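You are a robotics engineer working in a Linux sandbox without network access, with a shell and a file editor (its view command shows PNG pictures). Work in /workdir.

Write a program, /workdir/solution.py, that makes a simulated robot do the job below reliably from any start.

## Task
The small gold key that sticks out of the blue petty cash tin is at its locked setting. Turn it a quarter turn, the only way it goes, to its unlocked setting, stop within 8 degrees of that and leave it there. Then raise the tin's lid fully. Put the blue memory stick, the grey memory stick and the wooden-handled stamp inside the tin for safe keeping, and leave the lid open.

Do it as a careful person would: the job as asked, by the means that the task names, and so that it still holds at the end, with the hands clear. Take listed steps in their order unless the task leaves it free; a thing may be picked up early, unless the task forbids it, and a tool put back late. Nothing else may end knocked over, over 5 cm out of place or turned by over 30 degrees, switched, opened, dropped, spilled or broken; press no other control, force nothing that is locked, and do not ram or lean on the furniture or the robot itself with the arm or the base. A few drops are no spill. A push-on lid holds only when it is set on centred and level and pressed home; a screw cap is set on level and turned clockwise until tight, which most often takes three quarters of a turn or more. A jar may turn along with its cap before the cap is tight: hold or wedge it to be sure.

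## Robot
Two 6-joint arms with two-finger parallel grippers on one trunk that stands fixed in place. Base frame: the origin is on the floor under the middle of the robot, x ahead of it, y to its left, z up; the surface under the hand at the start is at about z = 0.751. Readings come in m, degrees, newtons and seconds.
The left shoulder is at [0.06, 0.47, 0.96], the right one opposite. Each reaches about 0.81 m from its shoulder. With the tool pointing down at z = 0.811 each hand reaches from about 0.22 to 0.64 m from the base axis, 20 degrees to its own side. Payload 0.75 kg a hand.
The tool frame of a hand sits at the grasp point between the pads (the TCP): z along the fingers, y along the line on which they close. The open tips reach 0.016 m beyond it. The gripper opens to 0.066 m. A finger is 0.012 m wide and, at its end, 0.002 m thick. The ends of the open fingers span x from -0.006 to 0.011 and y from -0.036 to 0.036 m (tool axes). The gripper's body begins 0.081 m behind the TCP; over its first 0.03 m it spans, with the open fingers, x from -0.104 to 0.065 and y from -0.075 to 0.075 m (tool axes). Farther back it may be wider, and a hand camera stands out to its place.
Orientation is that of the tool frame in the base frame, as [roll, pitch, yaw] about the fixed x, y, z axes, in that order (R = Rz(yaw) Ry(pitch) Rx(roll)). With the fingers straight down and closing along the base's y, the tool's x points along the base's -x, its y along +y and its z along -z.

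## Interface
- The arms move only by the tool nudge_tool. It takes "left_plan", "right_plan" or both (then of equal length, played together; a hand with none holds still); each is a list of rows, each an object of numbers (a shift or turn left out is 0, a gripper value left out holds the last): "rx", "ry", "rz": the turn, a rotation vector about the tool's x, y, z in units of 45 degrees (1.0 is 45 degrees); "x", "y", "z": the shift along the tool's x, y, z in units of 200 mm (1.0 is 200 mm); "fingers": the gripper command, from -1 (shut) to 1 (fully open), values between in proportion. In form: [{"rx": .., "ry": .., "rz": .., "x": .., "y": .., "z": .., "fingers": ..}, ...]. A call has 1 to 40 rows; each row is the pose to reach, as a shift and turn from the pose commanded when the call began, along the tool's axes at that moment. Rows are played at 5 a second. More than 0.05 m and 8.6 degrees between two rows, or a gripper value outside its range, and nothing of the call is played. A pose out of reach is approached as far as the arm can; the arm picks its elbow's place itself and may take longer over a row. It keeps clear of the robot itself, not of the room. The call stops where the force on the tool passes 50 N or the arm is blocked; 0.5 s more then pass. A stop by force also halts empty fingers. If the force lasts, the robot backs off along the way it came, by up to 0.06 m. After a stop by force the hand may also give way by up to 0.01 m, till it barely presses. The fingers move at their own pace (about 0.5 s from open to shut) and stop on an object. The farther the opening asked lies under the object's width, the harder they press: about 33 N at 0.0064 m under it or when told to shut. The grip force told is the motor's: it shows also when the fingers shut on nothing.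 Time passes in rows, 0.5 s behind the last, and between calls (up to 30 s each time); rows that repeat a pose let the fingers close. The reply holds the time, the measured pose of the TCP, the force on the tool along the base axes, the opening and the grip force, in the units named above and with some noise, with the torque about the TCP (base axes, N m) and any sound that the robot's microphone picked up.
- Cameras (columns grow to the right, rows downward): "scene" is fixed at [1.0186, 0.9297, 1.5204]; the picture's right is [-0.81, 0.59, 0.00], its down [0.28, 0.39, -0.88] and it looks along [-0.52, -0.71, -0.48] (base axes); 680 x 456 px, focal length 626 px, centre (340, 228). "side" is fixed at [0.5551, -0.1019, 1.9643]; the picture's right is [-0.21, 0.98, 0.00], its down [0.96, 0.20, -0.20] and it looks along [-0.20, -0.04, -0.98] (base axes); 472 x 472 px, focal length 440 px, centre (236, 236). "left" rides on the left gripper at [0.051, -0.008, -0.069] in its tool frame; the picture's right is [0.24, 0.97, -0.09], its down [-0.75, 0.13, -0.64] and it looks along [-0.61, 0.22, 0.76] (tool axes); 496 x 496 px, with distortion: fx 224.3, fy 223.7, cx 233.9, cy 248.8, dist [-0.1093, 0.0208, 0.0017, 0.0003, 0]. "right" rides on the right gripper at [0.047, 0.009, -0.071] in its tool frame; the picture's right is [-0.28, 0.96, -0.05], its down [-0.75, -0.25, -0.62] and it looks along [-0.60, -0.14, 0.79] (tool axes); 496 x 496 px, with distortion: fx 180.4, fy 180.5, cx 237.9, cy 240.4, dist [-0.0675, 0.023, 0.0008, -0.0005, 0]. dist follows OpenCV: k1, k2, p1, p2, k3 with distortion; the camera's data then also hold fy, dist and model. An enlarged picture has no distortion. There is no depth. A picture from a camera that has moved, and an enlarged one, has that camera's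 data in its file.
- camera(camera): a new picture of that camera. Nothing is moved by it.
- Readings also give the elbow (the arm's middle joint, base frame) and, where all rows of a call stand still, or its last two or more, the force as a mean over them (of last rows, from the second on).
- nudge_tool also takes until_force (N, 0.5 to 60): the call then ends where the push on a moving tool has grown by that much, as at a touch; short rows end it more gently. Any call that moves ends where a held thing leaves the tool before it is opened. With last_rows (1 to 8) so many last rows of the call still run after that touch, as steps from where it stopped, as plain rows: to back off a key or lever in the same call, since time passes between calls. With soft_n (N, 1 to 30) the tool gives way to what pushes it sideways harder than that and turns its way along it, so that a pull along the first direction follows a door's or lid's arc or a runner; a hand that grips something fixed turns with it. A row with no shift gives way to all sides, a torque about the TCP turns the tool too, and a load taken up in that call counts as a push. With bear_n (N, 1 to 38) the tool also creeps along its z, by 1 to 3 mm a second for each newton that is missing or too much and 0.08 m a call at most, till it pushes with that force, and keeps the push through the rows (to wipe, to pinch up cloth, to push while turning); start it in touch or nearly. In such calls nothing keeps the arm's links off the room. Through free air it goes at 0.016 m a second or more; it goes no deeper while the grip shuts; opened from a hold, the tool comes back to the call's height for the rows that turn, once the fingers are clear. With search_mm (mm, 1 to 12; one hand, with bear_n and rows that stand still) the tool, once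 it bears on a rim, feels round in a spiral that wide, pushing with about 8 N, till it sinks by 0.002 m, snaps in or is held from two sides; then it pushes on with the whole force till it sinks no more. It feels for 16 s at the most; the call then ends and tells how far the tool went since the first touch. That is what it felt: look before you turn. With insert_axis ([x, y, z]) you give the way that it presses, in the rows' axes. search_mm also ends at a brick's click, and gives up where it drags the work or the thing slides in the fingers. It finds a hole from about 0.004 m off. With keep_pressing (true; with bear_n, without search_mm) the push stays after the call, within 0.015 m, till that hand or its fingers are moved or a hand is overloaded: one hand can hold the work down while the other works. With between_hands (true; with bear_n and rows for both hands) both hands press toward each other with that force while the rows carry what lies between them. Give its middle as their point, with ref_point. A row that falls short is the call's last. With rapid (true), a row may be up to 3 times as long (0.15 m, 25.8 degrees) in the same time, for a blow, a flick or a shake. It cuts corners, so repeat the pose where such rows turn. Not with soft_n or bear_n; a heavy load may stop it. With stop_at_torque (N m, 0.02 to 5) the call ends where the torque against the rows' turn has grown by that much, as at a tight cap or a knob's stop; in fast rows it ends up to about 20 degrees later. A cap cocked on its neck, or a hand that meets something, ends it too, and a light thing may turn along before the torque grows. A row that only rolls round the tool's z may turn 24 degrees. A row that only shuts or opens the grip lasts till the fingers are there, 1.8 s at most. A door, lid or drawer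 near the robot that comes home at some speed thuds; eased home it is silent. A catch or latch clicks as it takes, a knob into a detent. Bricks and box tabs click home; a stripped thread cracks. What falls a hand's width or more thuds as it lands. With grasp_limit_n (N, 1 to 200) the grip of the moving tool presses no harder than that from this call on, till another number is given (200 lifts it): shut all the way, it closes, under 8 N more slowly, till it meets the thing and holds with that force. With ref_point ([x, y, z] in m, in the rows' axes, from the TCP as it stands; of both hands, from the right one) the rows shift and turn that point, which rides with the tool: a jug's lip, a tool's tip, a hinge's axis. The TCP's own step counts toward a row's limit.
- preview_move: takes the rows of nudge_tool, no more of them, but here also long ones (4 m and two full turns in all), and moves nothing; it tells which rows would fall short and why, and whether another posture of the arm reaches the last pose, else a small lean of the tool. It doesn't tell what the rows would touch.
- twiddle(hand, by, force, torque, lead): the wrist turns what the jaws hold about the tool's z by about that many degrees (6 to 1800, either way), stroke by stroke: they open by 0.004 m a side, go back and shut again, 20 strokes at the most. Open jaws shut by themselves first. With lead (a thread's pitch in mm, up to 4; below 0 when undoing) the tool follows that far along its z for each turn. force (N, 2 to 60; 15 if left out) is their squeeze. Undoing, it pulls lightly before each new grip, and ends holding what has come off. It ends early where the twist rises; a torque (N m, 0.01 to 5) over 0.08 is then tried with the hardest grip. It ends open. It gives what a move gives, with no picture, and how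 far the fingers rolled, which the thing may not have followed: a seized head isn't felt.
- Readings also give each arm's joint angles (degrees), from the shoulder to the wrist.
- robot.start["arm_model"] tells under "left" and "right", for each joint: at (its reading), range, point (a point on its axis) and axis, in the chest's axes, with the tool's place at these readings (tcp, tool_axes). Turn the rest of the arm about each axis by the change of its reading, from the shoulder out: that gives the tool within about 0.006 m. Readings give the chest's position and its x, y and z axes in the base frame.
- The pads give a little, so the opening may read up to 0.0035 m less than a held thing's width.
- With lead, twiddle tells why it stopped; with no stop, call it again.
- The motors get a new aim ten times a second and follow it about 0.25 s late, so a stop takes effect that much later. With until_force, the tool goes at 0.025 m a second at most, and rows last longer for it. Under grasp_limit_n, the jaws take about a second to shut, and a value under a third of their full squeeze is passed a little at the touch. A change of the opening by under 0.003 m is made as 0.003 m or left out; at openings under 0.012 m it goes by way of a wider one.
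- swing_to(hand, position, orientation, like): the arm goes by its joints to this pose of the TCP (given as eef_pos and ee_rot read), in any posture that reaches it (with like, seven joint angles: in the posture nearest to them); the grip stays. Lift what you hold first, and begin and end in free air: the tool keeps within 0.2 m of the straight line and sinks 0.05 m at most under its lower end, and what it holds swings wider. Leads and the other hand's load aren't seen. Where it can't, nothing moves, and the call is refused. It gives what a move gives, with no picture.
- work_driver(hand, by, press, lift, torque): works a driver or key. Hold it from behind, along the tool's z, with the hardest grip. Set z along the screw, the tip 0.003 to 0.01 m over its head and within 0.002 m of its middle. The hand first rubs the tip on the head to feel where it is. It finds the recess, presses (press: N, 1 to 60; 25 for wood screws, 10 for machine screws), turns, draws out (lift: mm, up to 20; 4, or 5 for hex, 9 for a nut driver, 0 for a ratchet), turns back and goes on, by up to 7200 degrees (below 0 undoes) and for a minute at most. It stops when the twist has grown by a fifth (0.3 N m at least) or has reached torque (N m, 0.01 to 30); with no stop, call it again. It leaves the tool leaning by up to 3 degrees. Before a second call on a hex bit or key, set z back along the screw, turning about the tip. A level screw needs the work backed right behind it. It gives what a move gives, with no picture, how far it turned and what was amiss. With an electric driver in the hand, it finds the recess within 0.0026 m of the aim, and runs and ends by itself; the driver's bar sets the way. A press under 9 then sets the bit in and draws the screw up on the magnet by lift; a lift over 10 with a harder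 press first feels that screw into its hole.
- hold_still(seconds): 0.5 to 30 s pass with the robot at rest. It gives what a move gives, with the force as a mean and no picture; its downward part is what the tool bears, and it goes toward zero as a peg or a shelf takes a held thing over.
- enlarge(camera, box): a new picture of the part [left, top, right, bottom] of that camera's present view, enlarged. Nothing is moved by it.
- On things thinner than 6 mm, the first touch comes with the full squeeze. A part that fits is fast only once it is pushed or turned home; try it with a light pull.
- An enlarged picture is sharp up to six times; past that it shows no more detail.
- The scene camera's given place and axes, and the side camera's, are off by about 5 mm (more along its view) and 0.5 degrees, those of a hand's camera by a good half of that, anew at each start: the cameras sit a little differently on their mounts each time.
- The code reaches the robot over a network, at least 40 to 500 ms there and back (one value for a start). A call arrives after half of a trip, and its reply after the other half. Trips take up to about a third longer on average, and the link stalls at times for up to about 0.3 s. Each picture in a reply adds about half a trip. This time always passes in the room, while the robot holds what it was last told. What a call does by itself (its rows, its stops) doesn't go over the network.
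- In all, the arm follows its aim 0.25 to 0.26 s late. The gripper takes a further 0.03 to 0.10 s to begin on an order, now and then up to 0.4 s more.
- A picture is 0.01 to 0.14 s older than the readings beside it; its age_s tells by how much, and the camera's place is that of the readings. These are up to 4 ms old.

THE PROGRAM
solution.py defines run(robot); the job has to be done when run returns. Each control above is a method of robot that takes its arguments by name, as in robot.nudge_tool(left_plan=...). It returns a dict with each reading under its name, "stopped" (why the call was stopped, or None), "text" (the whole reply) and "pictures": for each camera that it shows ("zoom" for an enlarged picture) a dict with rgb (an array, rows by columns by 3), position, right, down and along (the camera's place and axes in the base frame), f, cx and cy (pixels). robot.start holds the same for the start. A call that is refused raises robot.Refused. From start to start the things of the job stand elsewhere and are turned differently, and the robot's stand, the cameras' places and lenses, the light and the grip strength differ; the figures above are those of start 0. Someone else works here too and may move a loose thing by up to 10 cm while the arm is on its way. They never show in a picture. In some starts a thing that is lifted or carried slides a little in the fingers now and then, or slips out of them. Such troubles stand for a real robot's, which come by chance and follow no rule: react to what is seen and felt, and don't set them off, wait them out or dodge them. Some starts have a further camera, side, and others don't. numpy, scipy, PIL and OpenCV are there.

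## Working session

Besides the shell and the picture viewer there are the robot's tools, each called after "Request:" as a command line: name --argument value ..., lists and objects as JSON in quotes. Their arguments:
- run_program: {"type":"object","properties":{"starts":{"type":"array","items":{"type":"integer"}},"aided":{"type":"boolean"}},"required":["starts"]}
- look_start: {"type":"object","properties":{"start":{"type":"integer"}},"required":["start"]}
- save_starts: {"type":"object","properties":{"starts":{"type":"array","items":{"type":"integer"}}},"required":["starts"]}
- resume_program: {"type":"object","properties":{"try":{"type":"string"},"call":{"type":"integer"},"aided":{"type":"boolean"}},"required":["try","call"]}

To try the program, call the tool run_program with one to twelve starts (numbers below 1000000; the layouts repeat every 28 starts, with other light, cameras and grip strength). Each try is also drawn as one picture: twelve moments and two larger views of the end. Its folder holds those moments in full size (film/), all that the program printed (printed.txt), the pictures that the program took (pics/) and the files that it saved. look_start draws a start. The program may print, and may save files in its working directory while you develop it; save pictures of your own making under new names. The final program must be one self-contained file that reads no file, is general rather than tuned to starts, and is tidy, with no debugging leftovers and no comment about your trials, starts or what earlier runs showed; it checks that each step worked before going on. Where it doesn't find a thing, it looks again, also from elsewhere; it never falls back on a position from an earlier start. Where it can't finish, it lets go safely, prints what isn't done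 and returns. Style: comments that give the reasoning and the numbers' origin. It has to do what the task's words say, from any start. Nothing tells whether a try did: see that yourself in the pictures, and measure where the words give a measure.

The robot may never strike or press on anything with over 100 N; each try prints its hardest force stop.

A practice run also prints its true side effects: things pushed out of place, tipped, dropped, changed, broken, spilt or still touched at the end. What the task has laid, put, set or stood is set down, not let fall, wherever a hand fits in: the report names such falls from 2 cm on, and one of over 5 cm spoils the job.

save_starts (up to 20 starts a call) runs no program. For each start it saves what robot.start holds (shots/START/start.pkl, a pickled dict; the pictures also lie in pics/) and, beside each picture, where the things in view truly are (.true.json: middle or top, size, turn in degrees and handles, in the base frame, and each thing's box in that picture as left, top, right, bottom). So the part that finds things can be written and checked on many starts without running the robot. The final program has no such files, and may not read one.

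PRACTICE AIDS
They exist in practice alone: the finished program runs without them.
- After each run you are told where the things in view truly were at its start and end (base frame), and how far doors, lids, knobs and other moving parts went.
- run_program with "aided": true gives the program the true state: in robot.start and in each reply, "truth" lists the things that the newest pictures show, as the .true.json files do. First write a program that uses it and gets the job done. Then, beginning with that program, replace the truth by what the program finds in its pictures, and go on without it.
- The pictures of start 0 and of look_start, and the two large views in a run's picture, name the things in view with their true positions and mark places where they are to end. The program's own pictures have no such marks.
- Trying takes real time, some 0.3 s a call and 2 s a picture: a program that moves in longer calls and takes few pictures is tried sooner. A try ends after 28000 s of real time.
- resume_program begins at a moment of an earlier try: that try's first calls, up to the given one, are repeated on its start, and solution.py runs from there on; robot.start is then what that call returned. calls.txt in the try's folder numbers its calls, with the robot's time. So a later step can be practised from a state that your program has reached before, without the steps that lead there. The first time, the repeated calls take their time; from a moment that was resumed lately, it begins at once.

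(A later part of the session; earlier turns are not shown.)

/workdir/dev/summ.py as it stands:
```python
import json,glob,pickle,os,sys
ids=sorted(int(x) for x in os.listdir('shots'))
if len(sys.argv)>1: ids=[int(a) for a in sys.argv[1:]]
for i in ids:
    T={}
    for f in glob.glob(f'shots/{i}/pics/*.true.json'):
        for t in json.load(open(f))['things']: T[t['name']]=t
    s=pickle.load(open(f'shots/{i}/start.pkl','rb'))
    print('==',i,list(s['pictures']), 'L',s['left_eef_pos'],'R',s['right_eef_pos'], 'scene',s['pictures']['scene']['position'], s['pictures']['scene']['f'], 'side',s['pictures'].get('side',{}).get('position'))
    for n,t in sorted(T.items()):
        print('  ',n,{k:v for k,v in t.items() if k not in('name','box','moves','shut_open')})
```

View /workdir/dev/m0.png

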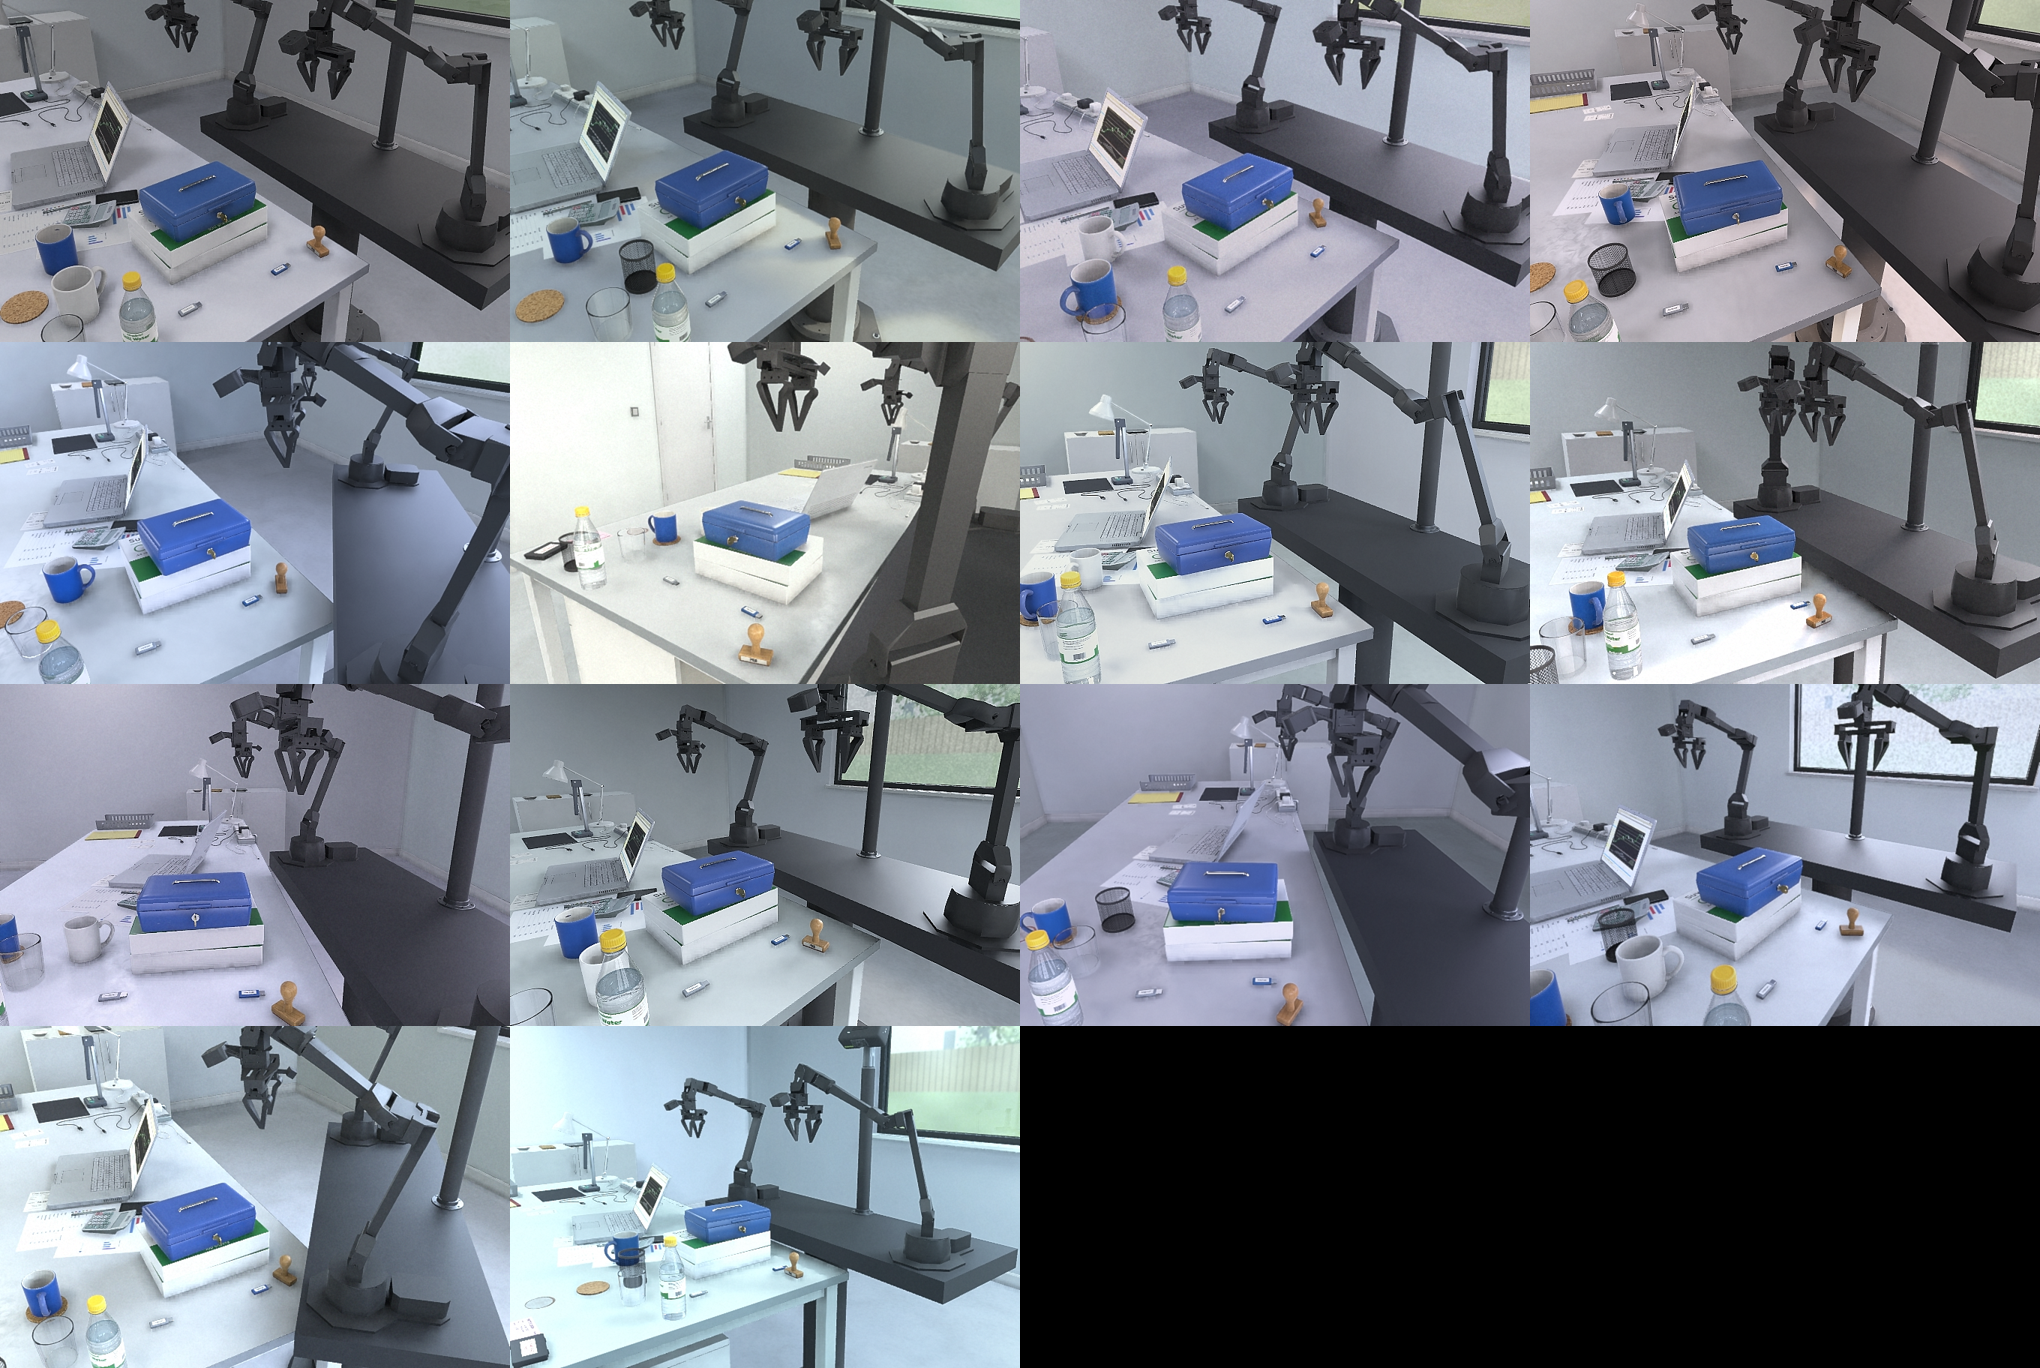

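View /workdir/dev/m1.png

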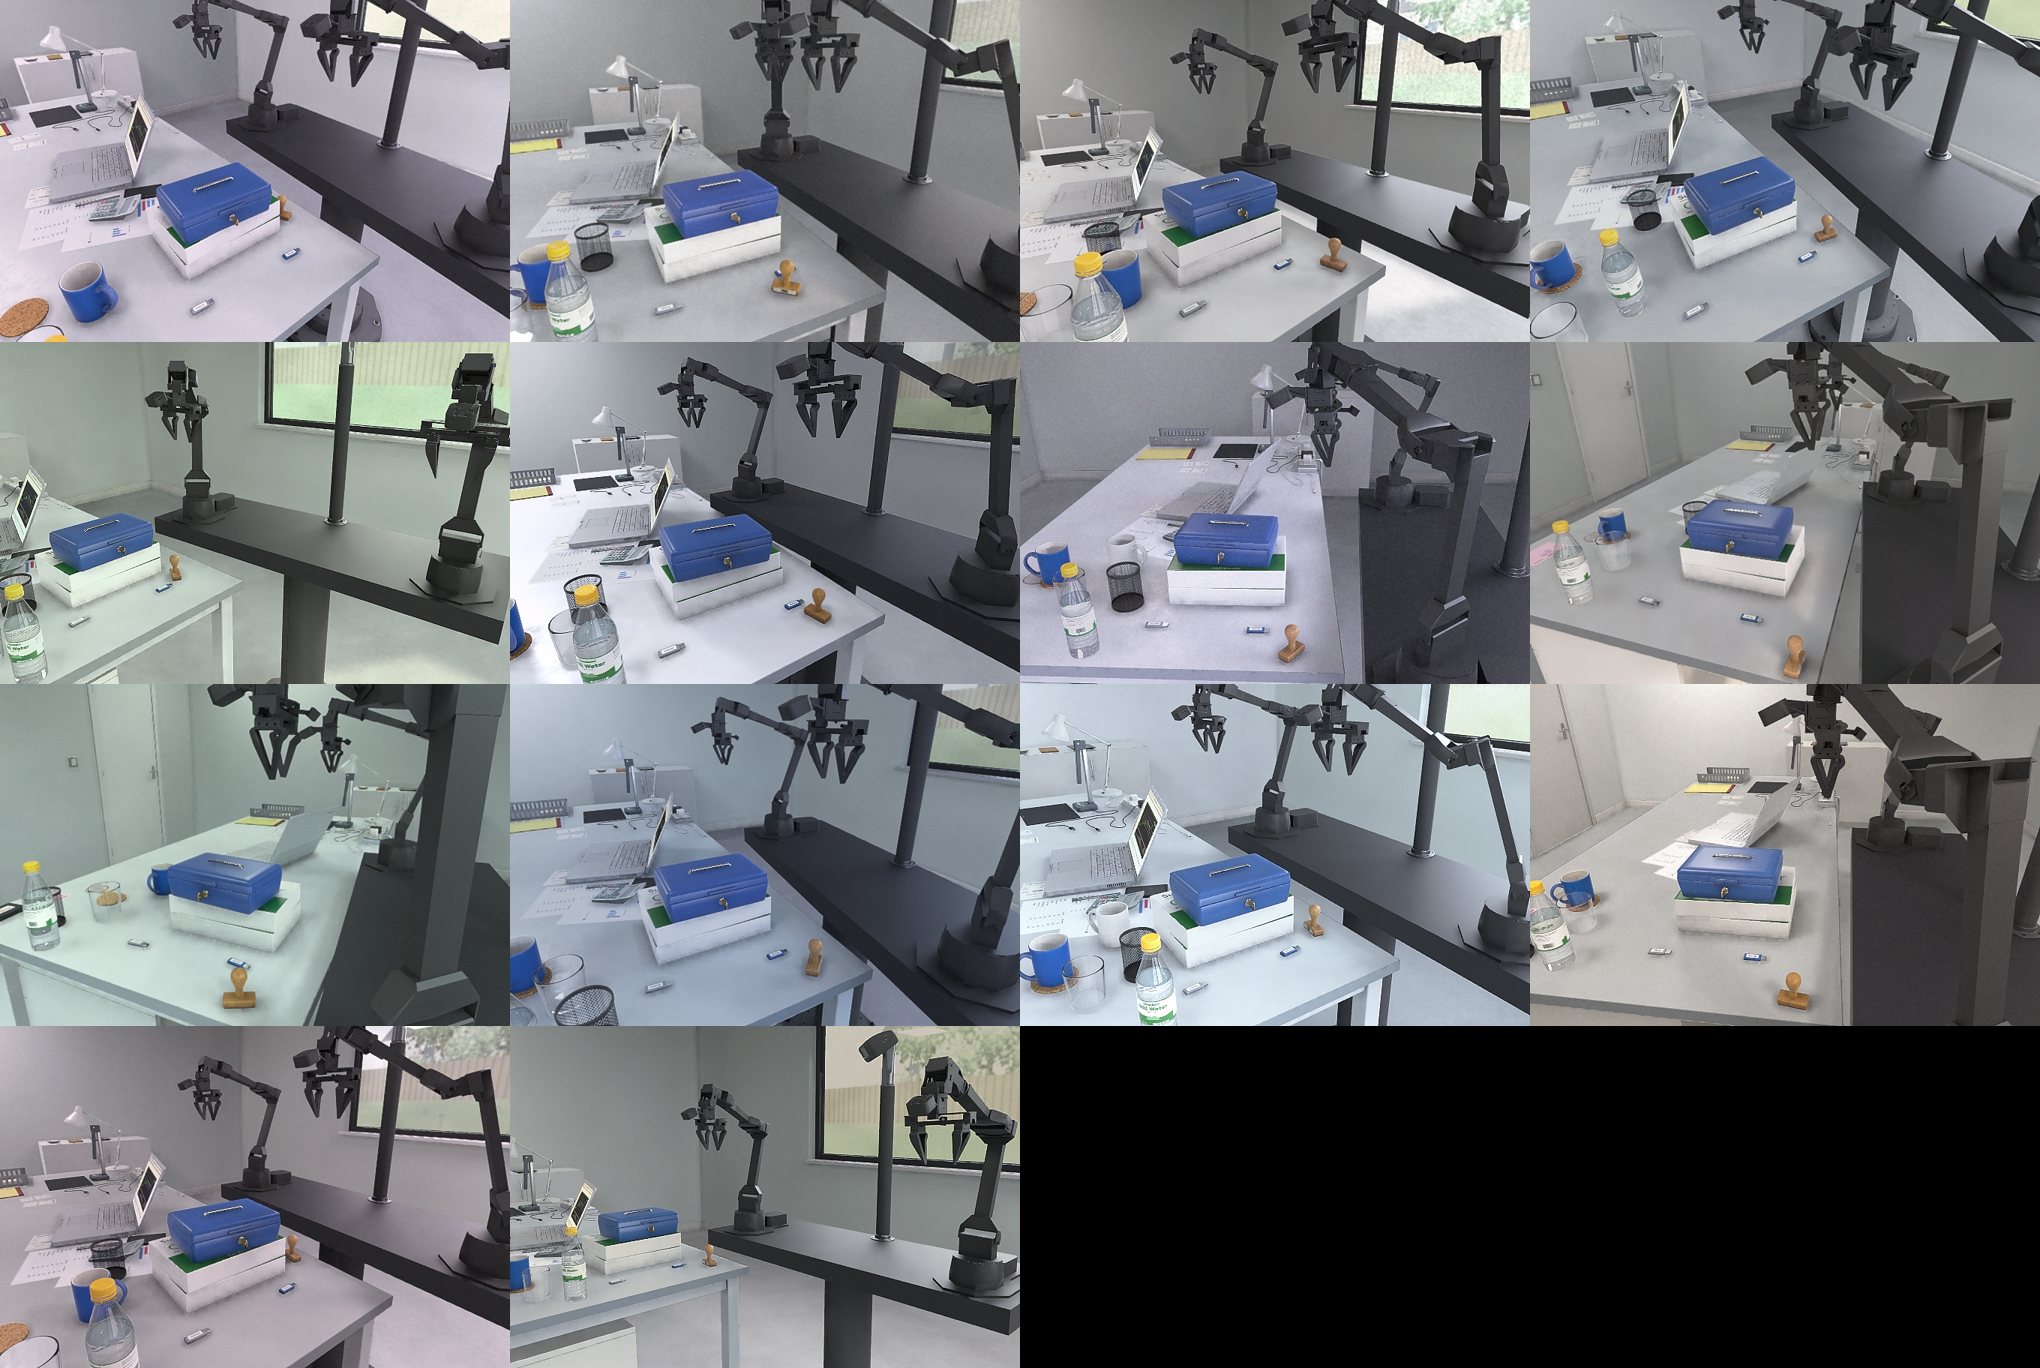

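```bash
cd /workdir; python3 dev/summ.py 12 13 18 27 | grep -v laptop; python3 - <<'E'
import pickle
for i in range(28):
    s=pickle.load(open(f'/workdir/shots/{i}/start.pkl','rb'))
    print(i,s['left_eef_pos'],s['left_joint angles'],s['right_eef_pos'],s['chest position'],[ (c,p['rgb'].shape[0],p['f']) for c,p in s['pictures'].items()])
E
```

```text
== 12 ['scene', 'right', 'left', 'side'] L [0.2799, 0.4102, 1.223] R [0.3001, -0.4704, 1.1575] scene [0.1231 1.2888 1.5461] 626.4 side [0.6533 0.0321 2.0006]
   archive memory stick {'centre': [0.492, 0.542, 0.749], 'size': [0.018, 0.008, 0.054], 'yaw': 123.0, 'tilt': 90, 'foot_top_z': [0.745, 0.753]}
   backup memory stick {'centre': [0.283, 0.383, 0.749], 'size': [0.018, 0.008, 0.054], 'yaw': 130.0, 'tilt': 90, 'foot_top_z': [0.745, 0.753]}
   paid stamp {'centre': [0.232, 0.331, 0.784], 'size': [0.062, 0.032, 0.078], 'yaw': -33.0, 'tilt': 0, 'foot_top_z': [0.745, 0.823], 'handles': [[0.232, 0.331, 0.805]]}
   petty cash key {'centre': [0.399, 0.37, 0.881], 'size': [0.002, 0.022, 0.042], 'yaw': -136.0, 'tilt': 90, 'foot_top_z': [0.87, 0.892]}
   petty cash tin {'centre': [0.462, 0.305, 0.875], 'size': [0.25, 0.168, 0.053], 'yaw': -136.0, 'tilt': 0, 'foot_top_z': [0.849, 0.902]}
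   petty cash tin lid {'centre': [0.461, 0.307, 0.925], 'handles': [[0.402, 0.367, 0.909]], 'axis': [0.72, 0.7, 0.0], 'pivot': [0.522, 0.243, 0.903], 'now': -0.0}
   petty cash tin lock {'centre': [0.412, 0.358, 0.883], 'axis': [-0.7, 0.72, 0.0], 'pivot': [0.414, 0.355, 0.881], 'now': 0.0}
== 13 ['scene', 'right', 'left', 'side'] L [0.2569, 0.1363, 1.1861] R [0.3, -0.4702, 1.1571] scene [1.2578 1.219  1.3322] 626.4 side [ 0.1459 -0.2882  1.8937]
   archive memory stick {'centre': [0.629, 0.105, 0.756], 'size': [0.018, 0.008, 0.054], 'yaw': 88.0, 'tilt': 90, 'foot_top_z': [0.752, 0.76]}
   backup memory stick {'centre': [0.318, 0.102, 0.756], 'size': [0.018, 0.008, 0.054], 'yaw': 84.0, 'tilt': 90, 'foot_top_z': [0.752, 0.76]}
   paid stamp {'centre': [0.317, 0.167, 0.791], 'size': [0.062, 0.032, 0.078], 'yaw': 91.0, 'tilt': 0, 'foot_top_z': [0.752, 0.83], 'handles': [[0.317, 0.167, 0.813]]}
   petty cash key {'centre': [0.411, 0.017, 0.889], 'size': [0.002, 0.022, 0.042], 'yaw': 176.0, 'tilt': 90, 'foot_top_z': [0.878, 0.9]}
   petty cash tin {'centre': [0.404, -0.074, 0.882], 'size': [0.25, 0.168, 0.053], 'yaw': 176.0, 'tilt': 0, 'foot_top_z': [0.856, 0.909]}
   petty cash tin lid {'centre': [0.404, -0.072, 0.932], 'handles': [[0.41, 0.013, 0.916]], 'axis': [1.0, -0.07, 0.0], 'pivot': [0.398, -0.16, 0.91], 'now': -0.0}
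== 18 ['scene', 'right', 'left', 'side'] L [0.3009, 0.4702, 1.1866] R [0.2743, -0.3165, 1.1904] scene [1.1546 0.5992 1.3671] 530.8 side [0.6218 0.2749 1.9625]
   archive memory stick {'centre': [0.697, -0.294, 0.759], 'size': [0.018, 0.008, 0.054], 'yaw': 89.0, 'tilt': 90, 'foot_top_z': [0.755, 0.763]}
   backup memory stick {'centre': [0.447, -0.249, 0.759], 'size': [0.018, 0.008, 0.054], 'yaw': 85.0, 'tilt': 90, 'foot_top_z': [0.755, 0.763]}
   paid stamp {'centre': [0.371, -0.281, 0.794], 'size': [0.062, 0.032, 0.078], 'yaw': -124.0, 'tilt': 0, 'foot_top_z': [0.755, 0.833], 'handles': [[0.371, -0.281, 0.816]]}
   petty cash key {'centre': [0.526, -0.331, 0.892], 'size': [0.002, 0.022, 0.042], 'yaw': 176.0, 'tilt': 90, 'foot_top_z': [0.881, 0.903]}
   petty cash tin {'centre': [0.52, -0.422, 0.886], 'size': [0.25, 0.168, 0.053], 'yaw': 176.0, 'tilt': 0, 'foot_top_z': [0.859, 0.912]}
   petty cash tin lid {'centre': [0.52, -0.42, 0.936], 'handles': [[0.526, -0.336, 0.92]], 'axis': [1.0, -0.07, 0.0], 'pivot': [0.514, -0.508, 0.914], 'now': -0.0}
   petty cash tin lock {'centre': [0.525, -0.349, 0.894], 'axis': [0.07, 1.0, 0.0], 'pivot': [0.524, -0.353, 0.892], 'now': 0.0}
== 27 ['scene', 'right', 'left', 'side'] L [0.3007, 0.4697, 1.1906] R [0.2865, -0.4134, 1.1945] scene [1.3072 0.9797 1.2652] 626.4 side [ 0.347  -0.0279  2.1012]
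   archive memory stick {'centre': [0.665, -0.432, 0.763], 'size': [0.018, 0.008, 0.054], 'yaw': 91.0, 'tilt': 90, 'foot_top_z': [0.759, 0.767]}
   backup memory stick {'centre': [0.421, -0.445, 0.763], 'size': [0.018, 0.008, 0.054], 'yaw': 88.0, 'tilt': 90, 'foot_top_z': [0.759, 0.767]}
   paid stamp {'centre': [0.327, -0.388, 0.798], 'size': [0.062, 0.032, 0.078], 'yaw': 83.0, 'tilt': 0, 'foot_top_z': [0.759, 0.837], 'handles': [[0.327, -0.388, 0.82]]}
   petty cash key {'centre': [0.486, -0.524, 0.896], 'size': [0.002, 0.022, 0.042], 'yaw': 180.0, 'tilt': 90, 'foot_top_z': [0.885, 0.907]}
   petty cash tin {'centre': [0.486, -0.615, 0.889], 'size': [0.25, 0.168, 0.053], 'yaw': 180.0, 'tilt': 0, 'foot_top_z': [0.863, 0.916]}
   petty cash tin lid {'centre': [0.486, -0.612, 0.939], 'handles': [[0.486, -0.528, 0.923]], 'axis': [1.0, 0.0, 0.0], 'pivot': [0.485, -0.701, 0.917], 'now': -0.0}
   petty cash tin lock {'centre': [0.486, -0.541, 0.897], 'axis': [0.0, 1.0, 0.0], 'pivot': [0.486, -0.545, 0.896], 'now': 0.0}
0 [0.2993, 0.191, 1.1854] [49.4, 8.5, 0.0, 54.4, 0.0, 117.8, 49.4] [0.2998, -0.4699, 1.1571] [-0.0001, -0.0001, 0.9603] [('scene', 456, 626.4), ('right', 496, 180.4), ('left', 496, 224.3), ('side', 472, 439.6)]
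1 [0.2523, 0.1443, 1.1847] [59.4, 11.1, 0.0, 50.8, 0.0, 118.9, 59.4] [0.2999, -0.4704, 1.1576] [0.0001, -0.0, 0.9599] [('scene', 456, 626.4), ('right', 496, 202.9), ('left', 496, 232.2), ('side', 472, 612.6)]
2 [0.2993, 0.1898, 1.1888] [49.4, 9.1, 0.0, 52.7, 0.1, 118.9, 49.5] [0.3002, -0.47, 1.1573] [-0.0001, -0.0003, 0.96] [('scene', 456, 626.4), ('right', 496, 225.7), ('left', 496, 213.9), ('side', 472, 407.1)]
3 [0.2557, 0.1384, 1.1784] [59.5, 12.0, 0.0, 50.9, 0.0, 117.9, 59.4] [0.3004, -0.4698, 1.1576] [0.0001, -0.0, 0.9601] [('scene', 456, 455.3), ('right', 496, 225.8), ('left', 496, 200.2), ('side', 472, 639.9)]
4 [0.3001, 0.2916, 1.1832] [36.6, -6.5, 0.0, 73.3, 0.1, 113.8, 36.5] [0.3001, -0.4702, 1.1575] [0.0002, 0.0, 0.9599] [('scene', 456, 475.0), ('right', 496, 268.4), ('left', 496, 269.3), ('side', 472, 648.4)]
5 [0.311, 0.2802, 1.1802] [37.1, -3.6, 0.0, 70.7, 0.0, 113.6, 37.0] [0.3002, -0.4698, 1.1576] [0.0, -0.0, 0.9599] [('scene', 456, 449.1), ('right', 496, 274.0), ('left', 496, 258.3), ('side', 472, 633.9)]
6 [0.2664, 0.1158, 1.1781] [59.8, 19.3, 0.0, 39.8, 0.0, 121.7, 59.7] [0.3001, -0.4699, 1.1575] [-0.0, -0.0001, 0.96] [('scene', 456, 626.4), ('right', 496, 237.4), ('left', 496, 203.3), ('side', 472, 594.3)]
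7 [0.2616, 0.1255, 1.1762] [59.6, 15.5, 0.0, 46.0, 0.2, 119.2, 59.5] [0.2729, -0.099, 1.1755] [-0.0003, -0.0001, 0.96] [('scene', 456, 626.4), ('right', 496, 199.4), ('left', 496, 222.6), ('side', 472, 648.4)]
8 [0.2972, 0.194, 1.1749] [49.3, 6.4, 0.0, 59.3, 0.0, 114.9, 49.3] [0.3, -0.4705, 1.1577] [-0.0001, 0.0001, 0.96] [('scene', 456, 475.5), ('right', 496, 251.5), ('left', 496, 215.3), ('side', 472, 614.5)]
9 [0.2841, 0.2128, 1.1771] [49.0, 1.5, 0.0, 65.2, 0.0, 113.8, 48.9] [0.3004, -0.4698, 1.1569] [0.0001, 0.0002, 0.96] [('scene', 456, 413.0), ('right', 496, 267.0), ('left', 496, 223.6), ('side', 472, 446.9)]
10 [0.2527, 0.1424, 1.1863] [59.5, 11.8, 0.0, 49.5, 0.0, 119.5, 59.4] [0.3002, -0.4707, 1.1575] [0.0, -0.0001, 0.96] [('scene', 456, 476.7), ('right', 496, 222.8), ('left', 496, 220.5), ('side', 472, 648.4)]
11 [0.2887, 0.2061, 1.1862] [49.1, 4.2, 0.0, 59.9, 0.0, 116.5, 49.0] [0.3007, -0.4696, 1.1578] [0.0, -0.0, 0.96] [('scene', 456, 414.2), ('right', 496, 219.0), ('left', 496, 217.9), ('side', 472, 648.4)]
12 [0.2799, 0.4102, 1.223] [15.2, -16.1, 0.0, 74.3, 0.0, 122.2, 14.9] [0.3001, -0.4704, 1.1575] [-0.0, -0.0001, 0.96] [('scene', 456, 626.4), ('right', 496, 231.8), ('left', 496, 231.7), ('side', 472, 349.9)]
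13 [0.2569, 0.1363, 1.1861] [59.4, 13.7, 0.0, 46.7, 0.0, 120.2, 59.4] [0.3, -0.4702, 1.1571] [-0.0002, 0.0001, 0.96] [('scene', 456, 626.4), ('right', 496, 227.6), ('left', 496, 250.8), ('side', 472, 648.4)]
14 [0.2525, 0.1425, 1.1791] [59.5, 10.8, 0.0, 52.4, 0.2, 117.6, 59.4] [0.3003, -0.4702, 1.157] [0.0, 0.0, 0.9599] [('scene', 456, 425.8), ('right', 496, 185.1), ('left', 496, 197.5), ('side', 472, 448.2)]
15 [0.2664, 0.1158, 1.1761] [59.8, 18.8, 0.0, 41.0, 0.0, 120.9, 59.7] [0.2685, -0.111, 1.1752] [0.0, -0.0003, 0.96] [('scene', 456, 482.6), ('right', 496, 214.2), ('left', 496, 230.5), ('side', 472, 634.4)]
16 [0.3004, 0.1884, 1.184] [49.5, 8.9, 0.0, 54.1, 0.0, 117.6, 49.3] [0.2999, -0.4703, 1.1578] [-0.0, -0.0002, 0.96] [('scene', 456, 413.7), ('right', 496, 213.7), ('left', 496, 216.3), ('side', 472, 589.0)]
17 [0.2891, 0.2056, 1.1767] [49.0, 3.3, 0.0, 63.0, 0.1, 114.2, 49.0] [0.3006, -0.4705, 1.1573] [0.0001, 0.0001, 0.9599] [('scene', 456, 439.4), ('right', 496, 233.2), ('left', 496, 209.4), ('side', 472, 612.9)]
18 [0.3009, 0.4702, 1.1866] [0.0, -17.1, 0.0, 83.1, 0.0, 114.6, -0.2] [0.2743, -0.3165, 1.1904] [-0.0, 0.0, 0.9599] [('scene', 456, 530.8), ('right', 496, 194.2), ('left', 496, 205.6), ('side', 472, 389.6)]
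19 [0.3014, 0.187, 1.1792] [49.6, 8.9, 0.0, 55.1, 0.0, 116.8, 49.4] [0.3001, -0.4701, 1.1577] [-0.0002, -0.0001, 0.96] [('scene', 456, 421.9), ('right', 496, 197.9), ('left', 496, 215.6), ('side', 472, 421.3)]
20 [0.2703, 0.2292, 1.1879] [48.8, -1.8, 0.0, 67.0, 0.1, 115.5, 48.8] [0.3002, -0.4701, 1.1573] [-0.0001, 0.0001, 0.9601] [('scene', 456, 626.4), ('right', 496, 194.3), ('left', 496, 227.0), ('side', 472, 436.9)]
21 [0.3032, 0.1835, 1.1794] [49.7, 9.7, 0.0, 53.9, 0.1, 117.0, 49.6] [0.3002, -0.4701, 1.1578] [0.0001, 0.0, 0.9598] [('scene', 456, 461.0), ('right', 496, 205.9), ('left', 496, 182.3), ('side', 472, 399.6)]
22 [0.2819, 0.2155, 1.1814] [49.0, 1.1, 0.0, 64.8, -0.1, 114.5, 49.0] [0.3002, -0.4703, 1.1576] [0.0001, -0.0001, 0.9599] [('scene', 456, 465.3), ('right', 496, 196.6), ('left', 496, 231.2), ('side', 472, 396.9)]
23 [0.2658, 0.2335, 1.1894] [48.8, -2.9, 0.0, 67.9, 0.2, 115.7, 48.8] [0.2997, -0.4706, 1.1575] [0.0001, -0.0001, 0.96] [('scene', 456, 429.9), ('right', 496, 205.0), ('left', 496, 192.6), ('side', 472, 438.1)]
24 [0.267, 0.115, 1.1797] [59.8, 20.0, 0.0, 38.2, 0.0, 122.6, 59.7] [0.3004, -0.4705, 1.1577] [-0.0001, -0.0002, 0.96] [('scene', 456, 626.4), ('right', 496, 212.4), ('left', 496, 255.2), ('side', 472, 648.4)]
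25 [0.2569, 0.1349, 1.1805] [59.6, 13.2, 0.0, 48.6, -0.1, 118.8, 59.6] [0.2998, -0.4703, 1.1572] [-0.0002, 0.0001, 0.9602] [('scene', 456, 455.9), ('right', 496, 204.6), ('left', 496, 207.2), ('side', 472, 648.4)]
26 [0.2646, 0.1211, 1.1819] [59.6, 18.2, 0.0, 40.6, 0.0, 122.0, 59.7] [0.3002, -0.4704, 1.1578] [-0.0003, 0.0002, 0.9599] [('scene', 456, 410.7), ('right', 496, 245.4), ('left', 496, 221.3), ('side', 472, 546.1)]
27 [0.3007, 0.4697, 1.1906] [0.1, -16.8, 0.0, 81.9, 0.0, 115.4, 0.1] [0.2865, -0.4134, 1.1945] [0.0, -0.0001, 0.9602] [('scene', 456, 626.4), ('right', 496, 178.5), ('left', 496, 189.9), ('side', 472, 648.4)]
```

```bash
cd /workdir; cat > dev/lib0.py <<'E'
import numpy as np, cv2, pickle, json
from scipy.spatial.transform import Rotation as Rot
np.set_printoptions(precision=4, suppress=True, linewidth=160)
UP = np.array([0, 0, 1.0])
def unit(v):
    v = np.asarray(v, float); return v / np.linalg.norm(v)
def rot(axis, deg):
    return Rot.from_rotvec(unit(axis) * np.radians(deg)).as_matrix()
def rotvec(R):
    return np.degrees(Rot.from_matrix(R).as_rotvec())
def frame(z, x):
    z = unit(z); x = unit(np.asarray(x, float) - z * np.dot(x, z))
    return np.column_stack([x, np.cross(z, x), z])
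class Arm:
    def __init__(s, robot, side):
        s.robot, s.side = robot, side
        s.truth = {}
        s.take(robot.start)
        s.cp, s.cR = s.p.copy(), s.R.copy()
    def take(s, r):
        s.r = r
        g = lambda k: r[s.side + '_' + k]
        if s.side + '_eef_pos' in r:
            s.p = np.array(g('eef_pos')); s.R = Rot.from_euler('xyz', g('ee_rot'), degrees=True).as_matrix()
            s.q = np.array(g('joint angles')); s.F = np.array(g('wrist_force')); s.T = np.array(g('torque')); s.w = g('grip_width'); s.gf = g('finger_force')
        for t in r.get('truth', []) or []:
            s.truth[t['name']] = t
        return r
    def show(s, tag=''):
        print(f"[{tag}] t={s.r.get('t')} p={s.p} err_mm={(s.p-s.cp)*1000} errR={rotvec(s.cR.T@s.R).round(1)} q={s.q} F={s.F} T={s.T} w={s.w} gf={s.gf} stop={s.r['stopped']} pics={list(s.r['pictures'])}")
        extra=[l for l in s.r['text'].split('\n') if not l.startswith(('left_','right_','chest','t:'))]
        if extra: print('     ',extra)
    def play(s, poses, fingers=None, **kw):
        rows = []
        for p, R in poses:
            d = s.cR.T @ (p - s.cp) / 0.2; w = rotvec(s.cR.T @ R) / 45
            row = dict(x=d[0], y=d[1], z=d[2], rx=w[0], ry=w[1], rz=w[2])
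            if fingers is not None: row['fingers'] = fingers
            rows.append({k: float(v) for k, v in row.items()})
        r = s.take(s.robot.nudge_tool(**{s.side + '_plan': rows}, **kw))
        if r['stopped']: s.cp, s.cR = s.p.copy(), s.R.copy()
        else: s.cp, s.cR = np.array(poses[-1][0]), np.array(poses[-1][1])
        return r
    def move(s, p=None, R=None, step=0.03, turn=7, fingers=None, hold=0, **kw):
        p = s.cp if p is None else np.asarray(p, float); R = s.cR if R is None else R
        w = rotvec(s.cR.T @ R)
        n = int(max(1, np.ceil(np.linalg.norm(p - s.cp) / step), np.ceil(np.linalg.norm(w) / turn)))
        poses = [(s.cp + (p - s.cp) * k / n, s.cR @ Rot.from_rotvec(np.radians(w) * k / n).as_matrix()) for k in range(1, n + 1)]
        poses += [poses[-1]] * hold
        for i in range(0, len(poses), 40):
            r = s.play(poses[i:i + 40], fingers, **kw)
            if r['stopped']: break
        return r
    def swing(s, p, R, like=None):
        kw = {} if like is None else dict(like=[float(v) for v in like])
        r = s.take(s.robot.swing_to(hand=s.side, position=[float(v) for v in p], orientation=[float(v) for v in Rot.from_matrix(R).as_euler('xyz', degrees=True)], **kw))
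        s.cp, s.cR = np.array(p, float), R.copy()
        return r
    def snap(s, cam, name, box=None):
        r = s.robot.camera(camera=cam) if box is None else s.robot.enlarge(camera=cam, box=[int(b) for b in box])
        s.take(r)
        pic = r['pictures']['zoom' if box is not None else cam]
        pickle.dump(dict(pic=pic, p=s.p, R=s.R, q=s.q, w=s.w, truth=dict(s.truth), cam=cam), open(name + '.pkl', 'wb'))
        return pic
def project(pic, P):
    d = np.asarray(P, float) - pic['position']
    x, y = d @ pic['right'] / (d @ pic['along']), d @ pic['down'] / (d @ pic['along'])
    if pic.get('dist') is not None:
        k1,k2,p1,p2,k3 = pic['dist']; r2=x*x+y*y; g=1+k1*r2+k2*r2*r2+k3*r2**3
        x,y = x*g+2*p1*x*y+p2*(r2+2*x*x), y*g+p1*(r2+2*y*y)+2*p2*x*y
    return np.stack([pic['cx'] + pic['f'] * x, pic['cy'] + pic.get('fy', pic['f']) * y], -1)
E
cat > dev/e1.py <<'E'
def run(robot):
    a = Arm(robot, 'left')
    print(type(robot.start['truth']))
    T = a.truth
    sc = robot.start['pictures']['scene']
    def zoom(name, P, h, cam='scene'):
        u, v = project(robot.start['pictures'][cam], P)
        pic = a.snap(cam, name, [u - h, v - h, u + h, v + h])
        print(name, {k: (v if k != 'rgb' else v.shape) for k, v in pic.items()})
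    zoom('z_tin', T['petty cash tin']['centre'], 100)
    zoom('z_key', T['petty cash key']['centre'], 38)
    print(a.r['text'], list(a.r))
    key = np.array(T['petty cash key']['centre']); n = unit(T['petty cash tin lock']['axis'])
    R = frame(-n, -UP)
    Rl = frame(-n * np.cos(np.radians(55)) - UP * np.sin(np.radians(55)), -UP)
    a.swing(key + n * 0.13 + UP * 0.10, Rl); a.show('swing')
    print(a.r['text'])
    a.snap('left', 'h1'); a.snap('scene', 's1')
    a.move(key + n * 0.08, R); a.show('pre')
    print(a.r['text'])
    a.snap('left', 'h2')
    a.move(key + n * 0.04, R); a.show('pre2')
    a.snap('left', 'h3')
    zoom('z_hand', key + n * 0.1, 110)
    zoom('z_hand_side', key + n * 0.1, 90, 'side')
E
cat dev/lib0.py dev/e1.py > solution.py
```

```text
(no output)
```

Request:
run_program --starts '[0]' --aided true

```text
start 0: the program ran to its end; ended at 8 s after 11 calls; force stops 0; side effects: none; picture: runs/003_start0/film.png
truly, at the start (base frame, m): petty cash tin lock middle [0.529, 0.09, 0.889], turned to 0.0 degrees (shut 0.0, open 90.0); petty cash tin lid middle [0.535, 0.02, 0.931], turned to -0.0 degrees (shut 0.0, open 105.0); backup memory stick middle [0.429, 0.224, 0.755], turned 93.0 degrees; archive memory stick middle [0.678, 0.212, 0.755], turned 91.0 degrees; petty cash tin middle [0.535, 0.017, 0.881], turned -174.0 degrees; paid stamp middle [0.303, 0.22, 0.79], turned 86.0 degrees; petty cash key middle [0.527, 0.108, 0.888], turned -174.0 degrees; laptop lid middle [0.553, -0.583, 0.876], turned to 116.3 degrees (shut 0.0, open 116.0)
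truly, at the end (base frame, m): petty cash tin lock middle [0.529, 0.09, 0.889], turned to 0.0 degrees (shut 0.0, open 90.0); petty cash tin lid middle [0.535, 0.02, 0.931], turned to -0.0 degrees (shut 0.0, open 105.0); backup memory stick middle [0.429, 0.224, 0.755], turned 93.0 degrees; archive memory stick middle [0.678, 0.212, 0.755], turned 91.0 degrees; petty cash tin middle [0.535, 0.017, 0.881], turned -174.0 degrees; paid stamp middle [0.303, 0.22, 0.79], turned 86.0 degrees; petty cash key middle [0.527, 0.108, 0.888], turned -174.0 degrees; ream of paper middle [0.533, 0.002, 0.829], turned -175.0 degrees; ream of paper middle [0.533, 0.002, 0.777], turned -177.0 degrees; water bottle middle [0.819, 0.279, 0.857], turned 144.0 degrees; lid middle [0.819, 0.279, 0.961], turned 144.0 degrees; mug middle [0.863, 0.072, 0.801], turned -160.0 degrees; laptop lid middle [0.553, -0.583, 0.876], turned to 116.3 degrees (shut 0.0, open 116.0); water glass middle [0.938, 0.204, 0.8], turned 69.0 degrees; mug middle [0.859, -0.128, 0.801], turned -112.0 degrees
truly, parts that move: petty cash tin lock turns from 0 (shut) to 90 (open) degrees: 0 at the start, 0 to 0 on the way, 0 at the end; petty cash tin lid turns from 0 (shut) to 105 (open) degrees: -0 at the start, -0 to -0 on the way, -0 at the end; laptop lid turns from 0 (shut) to 116 (open) degrees: 116.3 at the start, 116.3 to 116.3 on the way, 116.3 at the end

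left_wrist_force: [3.7, -1.1, 6.3]
left_torque: [0.17, 0.3, -0.21]
left_grip_width: 0.0661
left_finger_force: 0.1
left_joint angles: [15.2, 21.7, 0.0, 81.1, 34.9, 68.0, -80.1]
left_elbow: [0.2201, 0.4259, 1.217]
right_eef_pos: [0.2998, -0.4699, 1.1571]
right_ee_rot: [179.9, -0.6, 179.8]
right_wrist_force: [0.6, -1.0, 1.6]
right_torque: [-0.07, -0.03, -0.02]
right_grip_width: 0.0661
right_finger_force: 0.1
right_joint angles: [0.0, -19.3, 0.0, 91.0, 0.1, 108.9, 0.1]
right_elbow: [0.017, -0.4699, 1.2631]
chest position: [-0.0001, -0.0001, 0.9603]
chest axes: [[1.0, 0.0, 0.0], [0.0, 1.0, 0.0], [0.0, 0.0, 1.0]]
[pre] t=5.7 p=[0.5156 0.1897 0.8814] err_mm=[-3.4397  2.097  -6.6   ] errR=[ 0.   1.4 -1.1] q=[  10.6   46.6    0.    95.4  102.1   78.9 -141.9] F=[-13.2   3.1   7.4] T=[0.37 0.01 0.1 ] w=0.0661 gf=0.1 stop=None pics=[]
      ["left joints allow a turn about the tool's z of: [30.0, -310.0]"]
t: 5.7
left_eef_pos: [0.5156, 0.1897, 0.8814]
left_ee_rot: [-142.1, 88.2, 133.6]
left_wrist_force: [-13.2, 3.1, 7.4]
left_torque: [0.37, 0.01, 0.1]
left_grip_width: 0.0661
left_finger_force: 0.1
left_joint angles: [10.6, 46.6, 0.0, 95.4, 102.1, 78.9, -141.9]
left_elbow: [0.3141, 0.4221, 1.123]
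right_eef_pos: [0.2998, -0.4699, 1.1571]
right_ee_rot: [179.9, -0.6, 179.8]
right_wrist_force: [0.2, 0.5, 1.9]
right_torque: [-0.09, -0.03, 0.0]
right_grip_width: 0.0661
right_finger_force: 0.0
right_joint angles: [0.0, -19.3, 0.0, 91.0, 0.1, 108.9, 0.1]
right_elbow: [0.017, -0.4699, 1.2631]
left joints allow a turn about the tool's z of: [30.0, -310.0]
chest position: [-0.0001, -0.0001, 0.9603]
chest axes: [[1.0, 0.0, 0.0], [0.0, 1.0, 0.0], [0.0, 0.0, 1.0]]
[pre2] t=7.0 p=[0.5192 0.1504 0.8821] err_mm=[-3.8199  2.5985 -5.9   ] errR=[ 0.4  0.6 -0.7] q=[  15.3   48.5    0.    91.6  105.7   76.4 -141.2] F=[-14.2   5.1   7.5] T=[-0.18 -0.08 -0.36] w=0.0661 gf=0.1 stop=None pics=[]
      ["left joints allow a turn about the tool's z of: [30.0, -310.0]"]
z_hand {'position': array([1.0186, 0.9297, 1.5204]), 'right': array([-0.8082,  0.5889,  0.    ]), 'down': array([ 0.2841,  0.3899, -0.876 ]), 'along': array([-0.5159, -0.7079, -0.4824]), 'f': 1298.4, 'cx': 364.9, 'cy': 72.5, 'age_s': 0.069, 'rgb': (456, 680, 3)}
z_hand_side {'position': array([ 0.5551, -0.1019,  1.9643]), 'right': array([-0.2081,  0.9781,  0.    ]), 'down': array([ 0.9582,  0.2038, -0.2008]), 'along': array([-0.1964, -0.0418, -0.9796]), 'f': 1152.6, 'cx': -104.9, 'cy': -28.8, 'age_s': 0.123, 'rgb': (472, 472, 3)}
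```

```bash
cd /workdir; ls runs/003_start0 runs/003_start0/*/; grep -v '^right_\|^chest' runs/003_start0/printed.txt | head -40; cat runs/003_start0/calls.txt | cut -c1-200
cat > dev/mont.py <<'E'
import sys,pickle,numpy as np
from PIL import Image, ImageDraw
out,cols=sys.argv[1],int(sys.argv[2])
ims=[]
for f in sys.argv[3:]:
    im=Image.fromarray(pickle.load(open(f,'rb'))['pic']['rgb']) if f.endswith('pkl') else Image.open(f).convert('RGB')
    ImageDraw.Draw(im).text((3,3),f.split('/')[-1],fill=(255,255,0))
    ims.append(im)
w=max(i.width for i in ims);h=max(i.height for i in ims)
W=Image.new('RGB',(cols*w,-(-len(ims)//cols)*h))
for j,i in enumerate(ims): W.paste(i,((j%cols)*w,(j//cols)*h))
W.save(out)
E
R=runs/003_start0; python3 dev/mont.py dev/v.png 3 $R/z_tin.pkl $R/z_key.pkl $R/z_hand.pkl $R/h1.pkl $R/h2.pkl $R/h3.pkl
```

```text
runs/003_start0:
calls.txt
film
film.png
h1.pkl
h2.pkl
h3.pkl
pics
printed.txt
s1.pkl
solution.py
z_hand.pkl
z_hand_side.pkl
z_key.pkl
z_tin.pkl

runs/003_start0/film/:
00_0s.png
01_0s.png
02_0s.png
03_3s.png
04_3s.png
05_3s.png
06_3s.png
07_3s.png
08_3s.png
09_8s.png
10_8s.png
11_8s.png

runs/003_start0/pics/:
000_left.json
000_left.png
000_right.json
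000_right.png
000_scene.json
000_scene.png
000_side.json
000_side.png
001_zoom.json
001_zoom.png
002_zoom.json
002_zoom.png
004_left.json
004_left.png
005_scene.json
005_scene.png
007_left.json
007_left.png
009_left.json
009_left.png
010_zoom.json
010_zoom.png
011_zoom.json
011_zoom.png
<class 'list'>
z_tin {'position': array([1.0186, 0.9297, 1.5204]), 'right': array([-0.8082,  0.5889,  0.    ]), 'down': array([ 0.2841,  0.3899, -0.876 ]), 'along': array([-0.5159, -0.7079, -0.4824]), 'f': 1428.2, 'cx': 515.6, 'cy': 150.5, 'age_s': 0.104, 'rgb': (456, 680, 3)}
z_key {'position': array([1.0186, 0.9297, 1.5204]), 'right': array([-0.8082,  0.5889,  0.    ]), 'down': array([ 0.2841,  0.3899, -0.876 ]), 'along': array([-0.5159, -0.7079, -0.4824]), 'f': 3758.5, 'cx': 628.0, 'cy': -78.0, 'age_s': 0.098, 'rgb': (456, 680, 3)}
6.00 times; it has an f, cx and cy of its own ['stopped', 'text', '6.00 times; it has an f, cx and cy of its own', 'truth', 'pictures']
[swing] t=3.0 p=[0.5131 0.2372 0.9859] err_mm=[-0.9645 -0.1548 -2.1   ] errR=[0.3 0.5 0.1] q=[ 15.2  21.7   0.   81.1  34.9  68.  -80.1] F=[ 3.7 -1.1  6.3] T=[ 0.17  0.3  -0.21] w=0.0661 gf=0.1 stop=None pics=[]
t: 3.0
left_eef_pos: [0.5131, 0.2372, 0.9859]
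left_ee_rot: [-179.8, 34.5, 95.6]
left_wrist_force: [3.7, -1.1, 6.3]
left_torque: [0.17, 0.3, -0.21]
left_grip_width: 0.0661
left_finger_force: 0.1
left_joint angles: [15.2, 21.7, 0.0, 81.1, 34.9, 68.0, -80.1]
left_elbow: [0.2201, 0.4259, 1.217]
[pre] t=5.7 p=[0.5156 0.1897 0.8814] err_mm=[-3.4397  2.097  -6.6   ] errR=[ 0.   1.4 -1.1] q=[  10.6   46.6    0.    95.4  102.1   78.9 -141.9] F=[-13.2   3.1   7.4] T=[0.37 0.01 0.1 ] w=0.0661 gf=0.1 stop=None pics=[]
      ["left joints allow a turn about the tool's z of: [30.0, -310.0]"]
t: 5.7
left_eef_pos: [0.5156, 0.1897, 0.8814]
left_ee_rot: [-142.1, 88.2, 133.6]
left_wrist_force: [-13.2, 3.1, 7.4]
left_torque: [0.37, 0.01, 0.1]
left_grip_width: 0.0661
left_finger_force: 0.1
left_joint angles: [10.6, 46.6, 0.0, 95.4, 102.1, 78.9, -141.9]
left_elbow: [0.3141, 0.4221, 1.123]
left joints allow a turn about the tool's z of: [30.0, -310.0]
[pre2] t=7.0 p=[0.5192 0.1504 0.8821] err_mm=[-3.8199  2.5985 -5.9   ] errR=[ 0.4  0.6 -0.7] q=[  15.3   48.5    0.    91.6  105.7   76.4 -141.2] F=[-14.2   5.1   7.5] T=[-0.18 -0.08 -0.36] w=0.0661 gf=0.1 stop=None pics=[]
      ["left joints allow a turn about the tool's z of: [30.0, -310.0]"]
z_hand {'position': array([1.0186, 0.9297, 1.5204]), 'right': array([-0.8082,  0.5889,  0.    ]), 'down': array([ 0.2841,  0.3899, -0.876 ]), 'along': array([-0.5159, -0.7079, -0.4824]), 'f': 1298.4, 'cx': 364.9, 'cy': 72.5, 'age_s': 0.069, 'rgb': (456, 680, 3)}
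z_hand_side {'position': array([ 0.5551, -0.1019,  1.9643]), 'right': array([-0.2081,  0.9781,  0.    ]), 'down': array([ 0.9582,  0.2038, -0.2008]), 'along': array([-0.1964, -0.0418, -0.9796]), 'f': 1152.6, 'cx': -104.9, 'cy': -28.8, 'age_s': 0.123, 'rgb': (472, 472, 3)}
1 0.1 s enlarge
2 0.4 s enlarge
3 3.0 s swing_to
4 3.1 s camera
5 3.4 s camera
6 5.7 s nudge_tool
7 5.8 s camera
8 7.0 s nudge_tool
9 7.1 s camera
10 7.4 s enlarge
11 7.7 s enlarge
```

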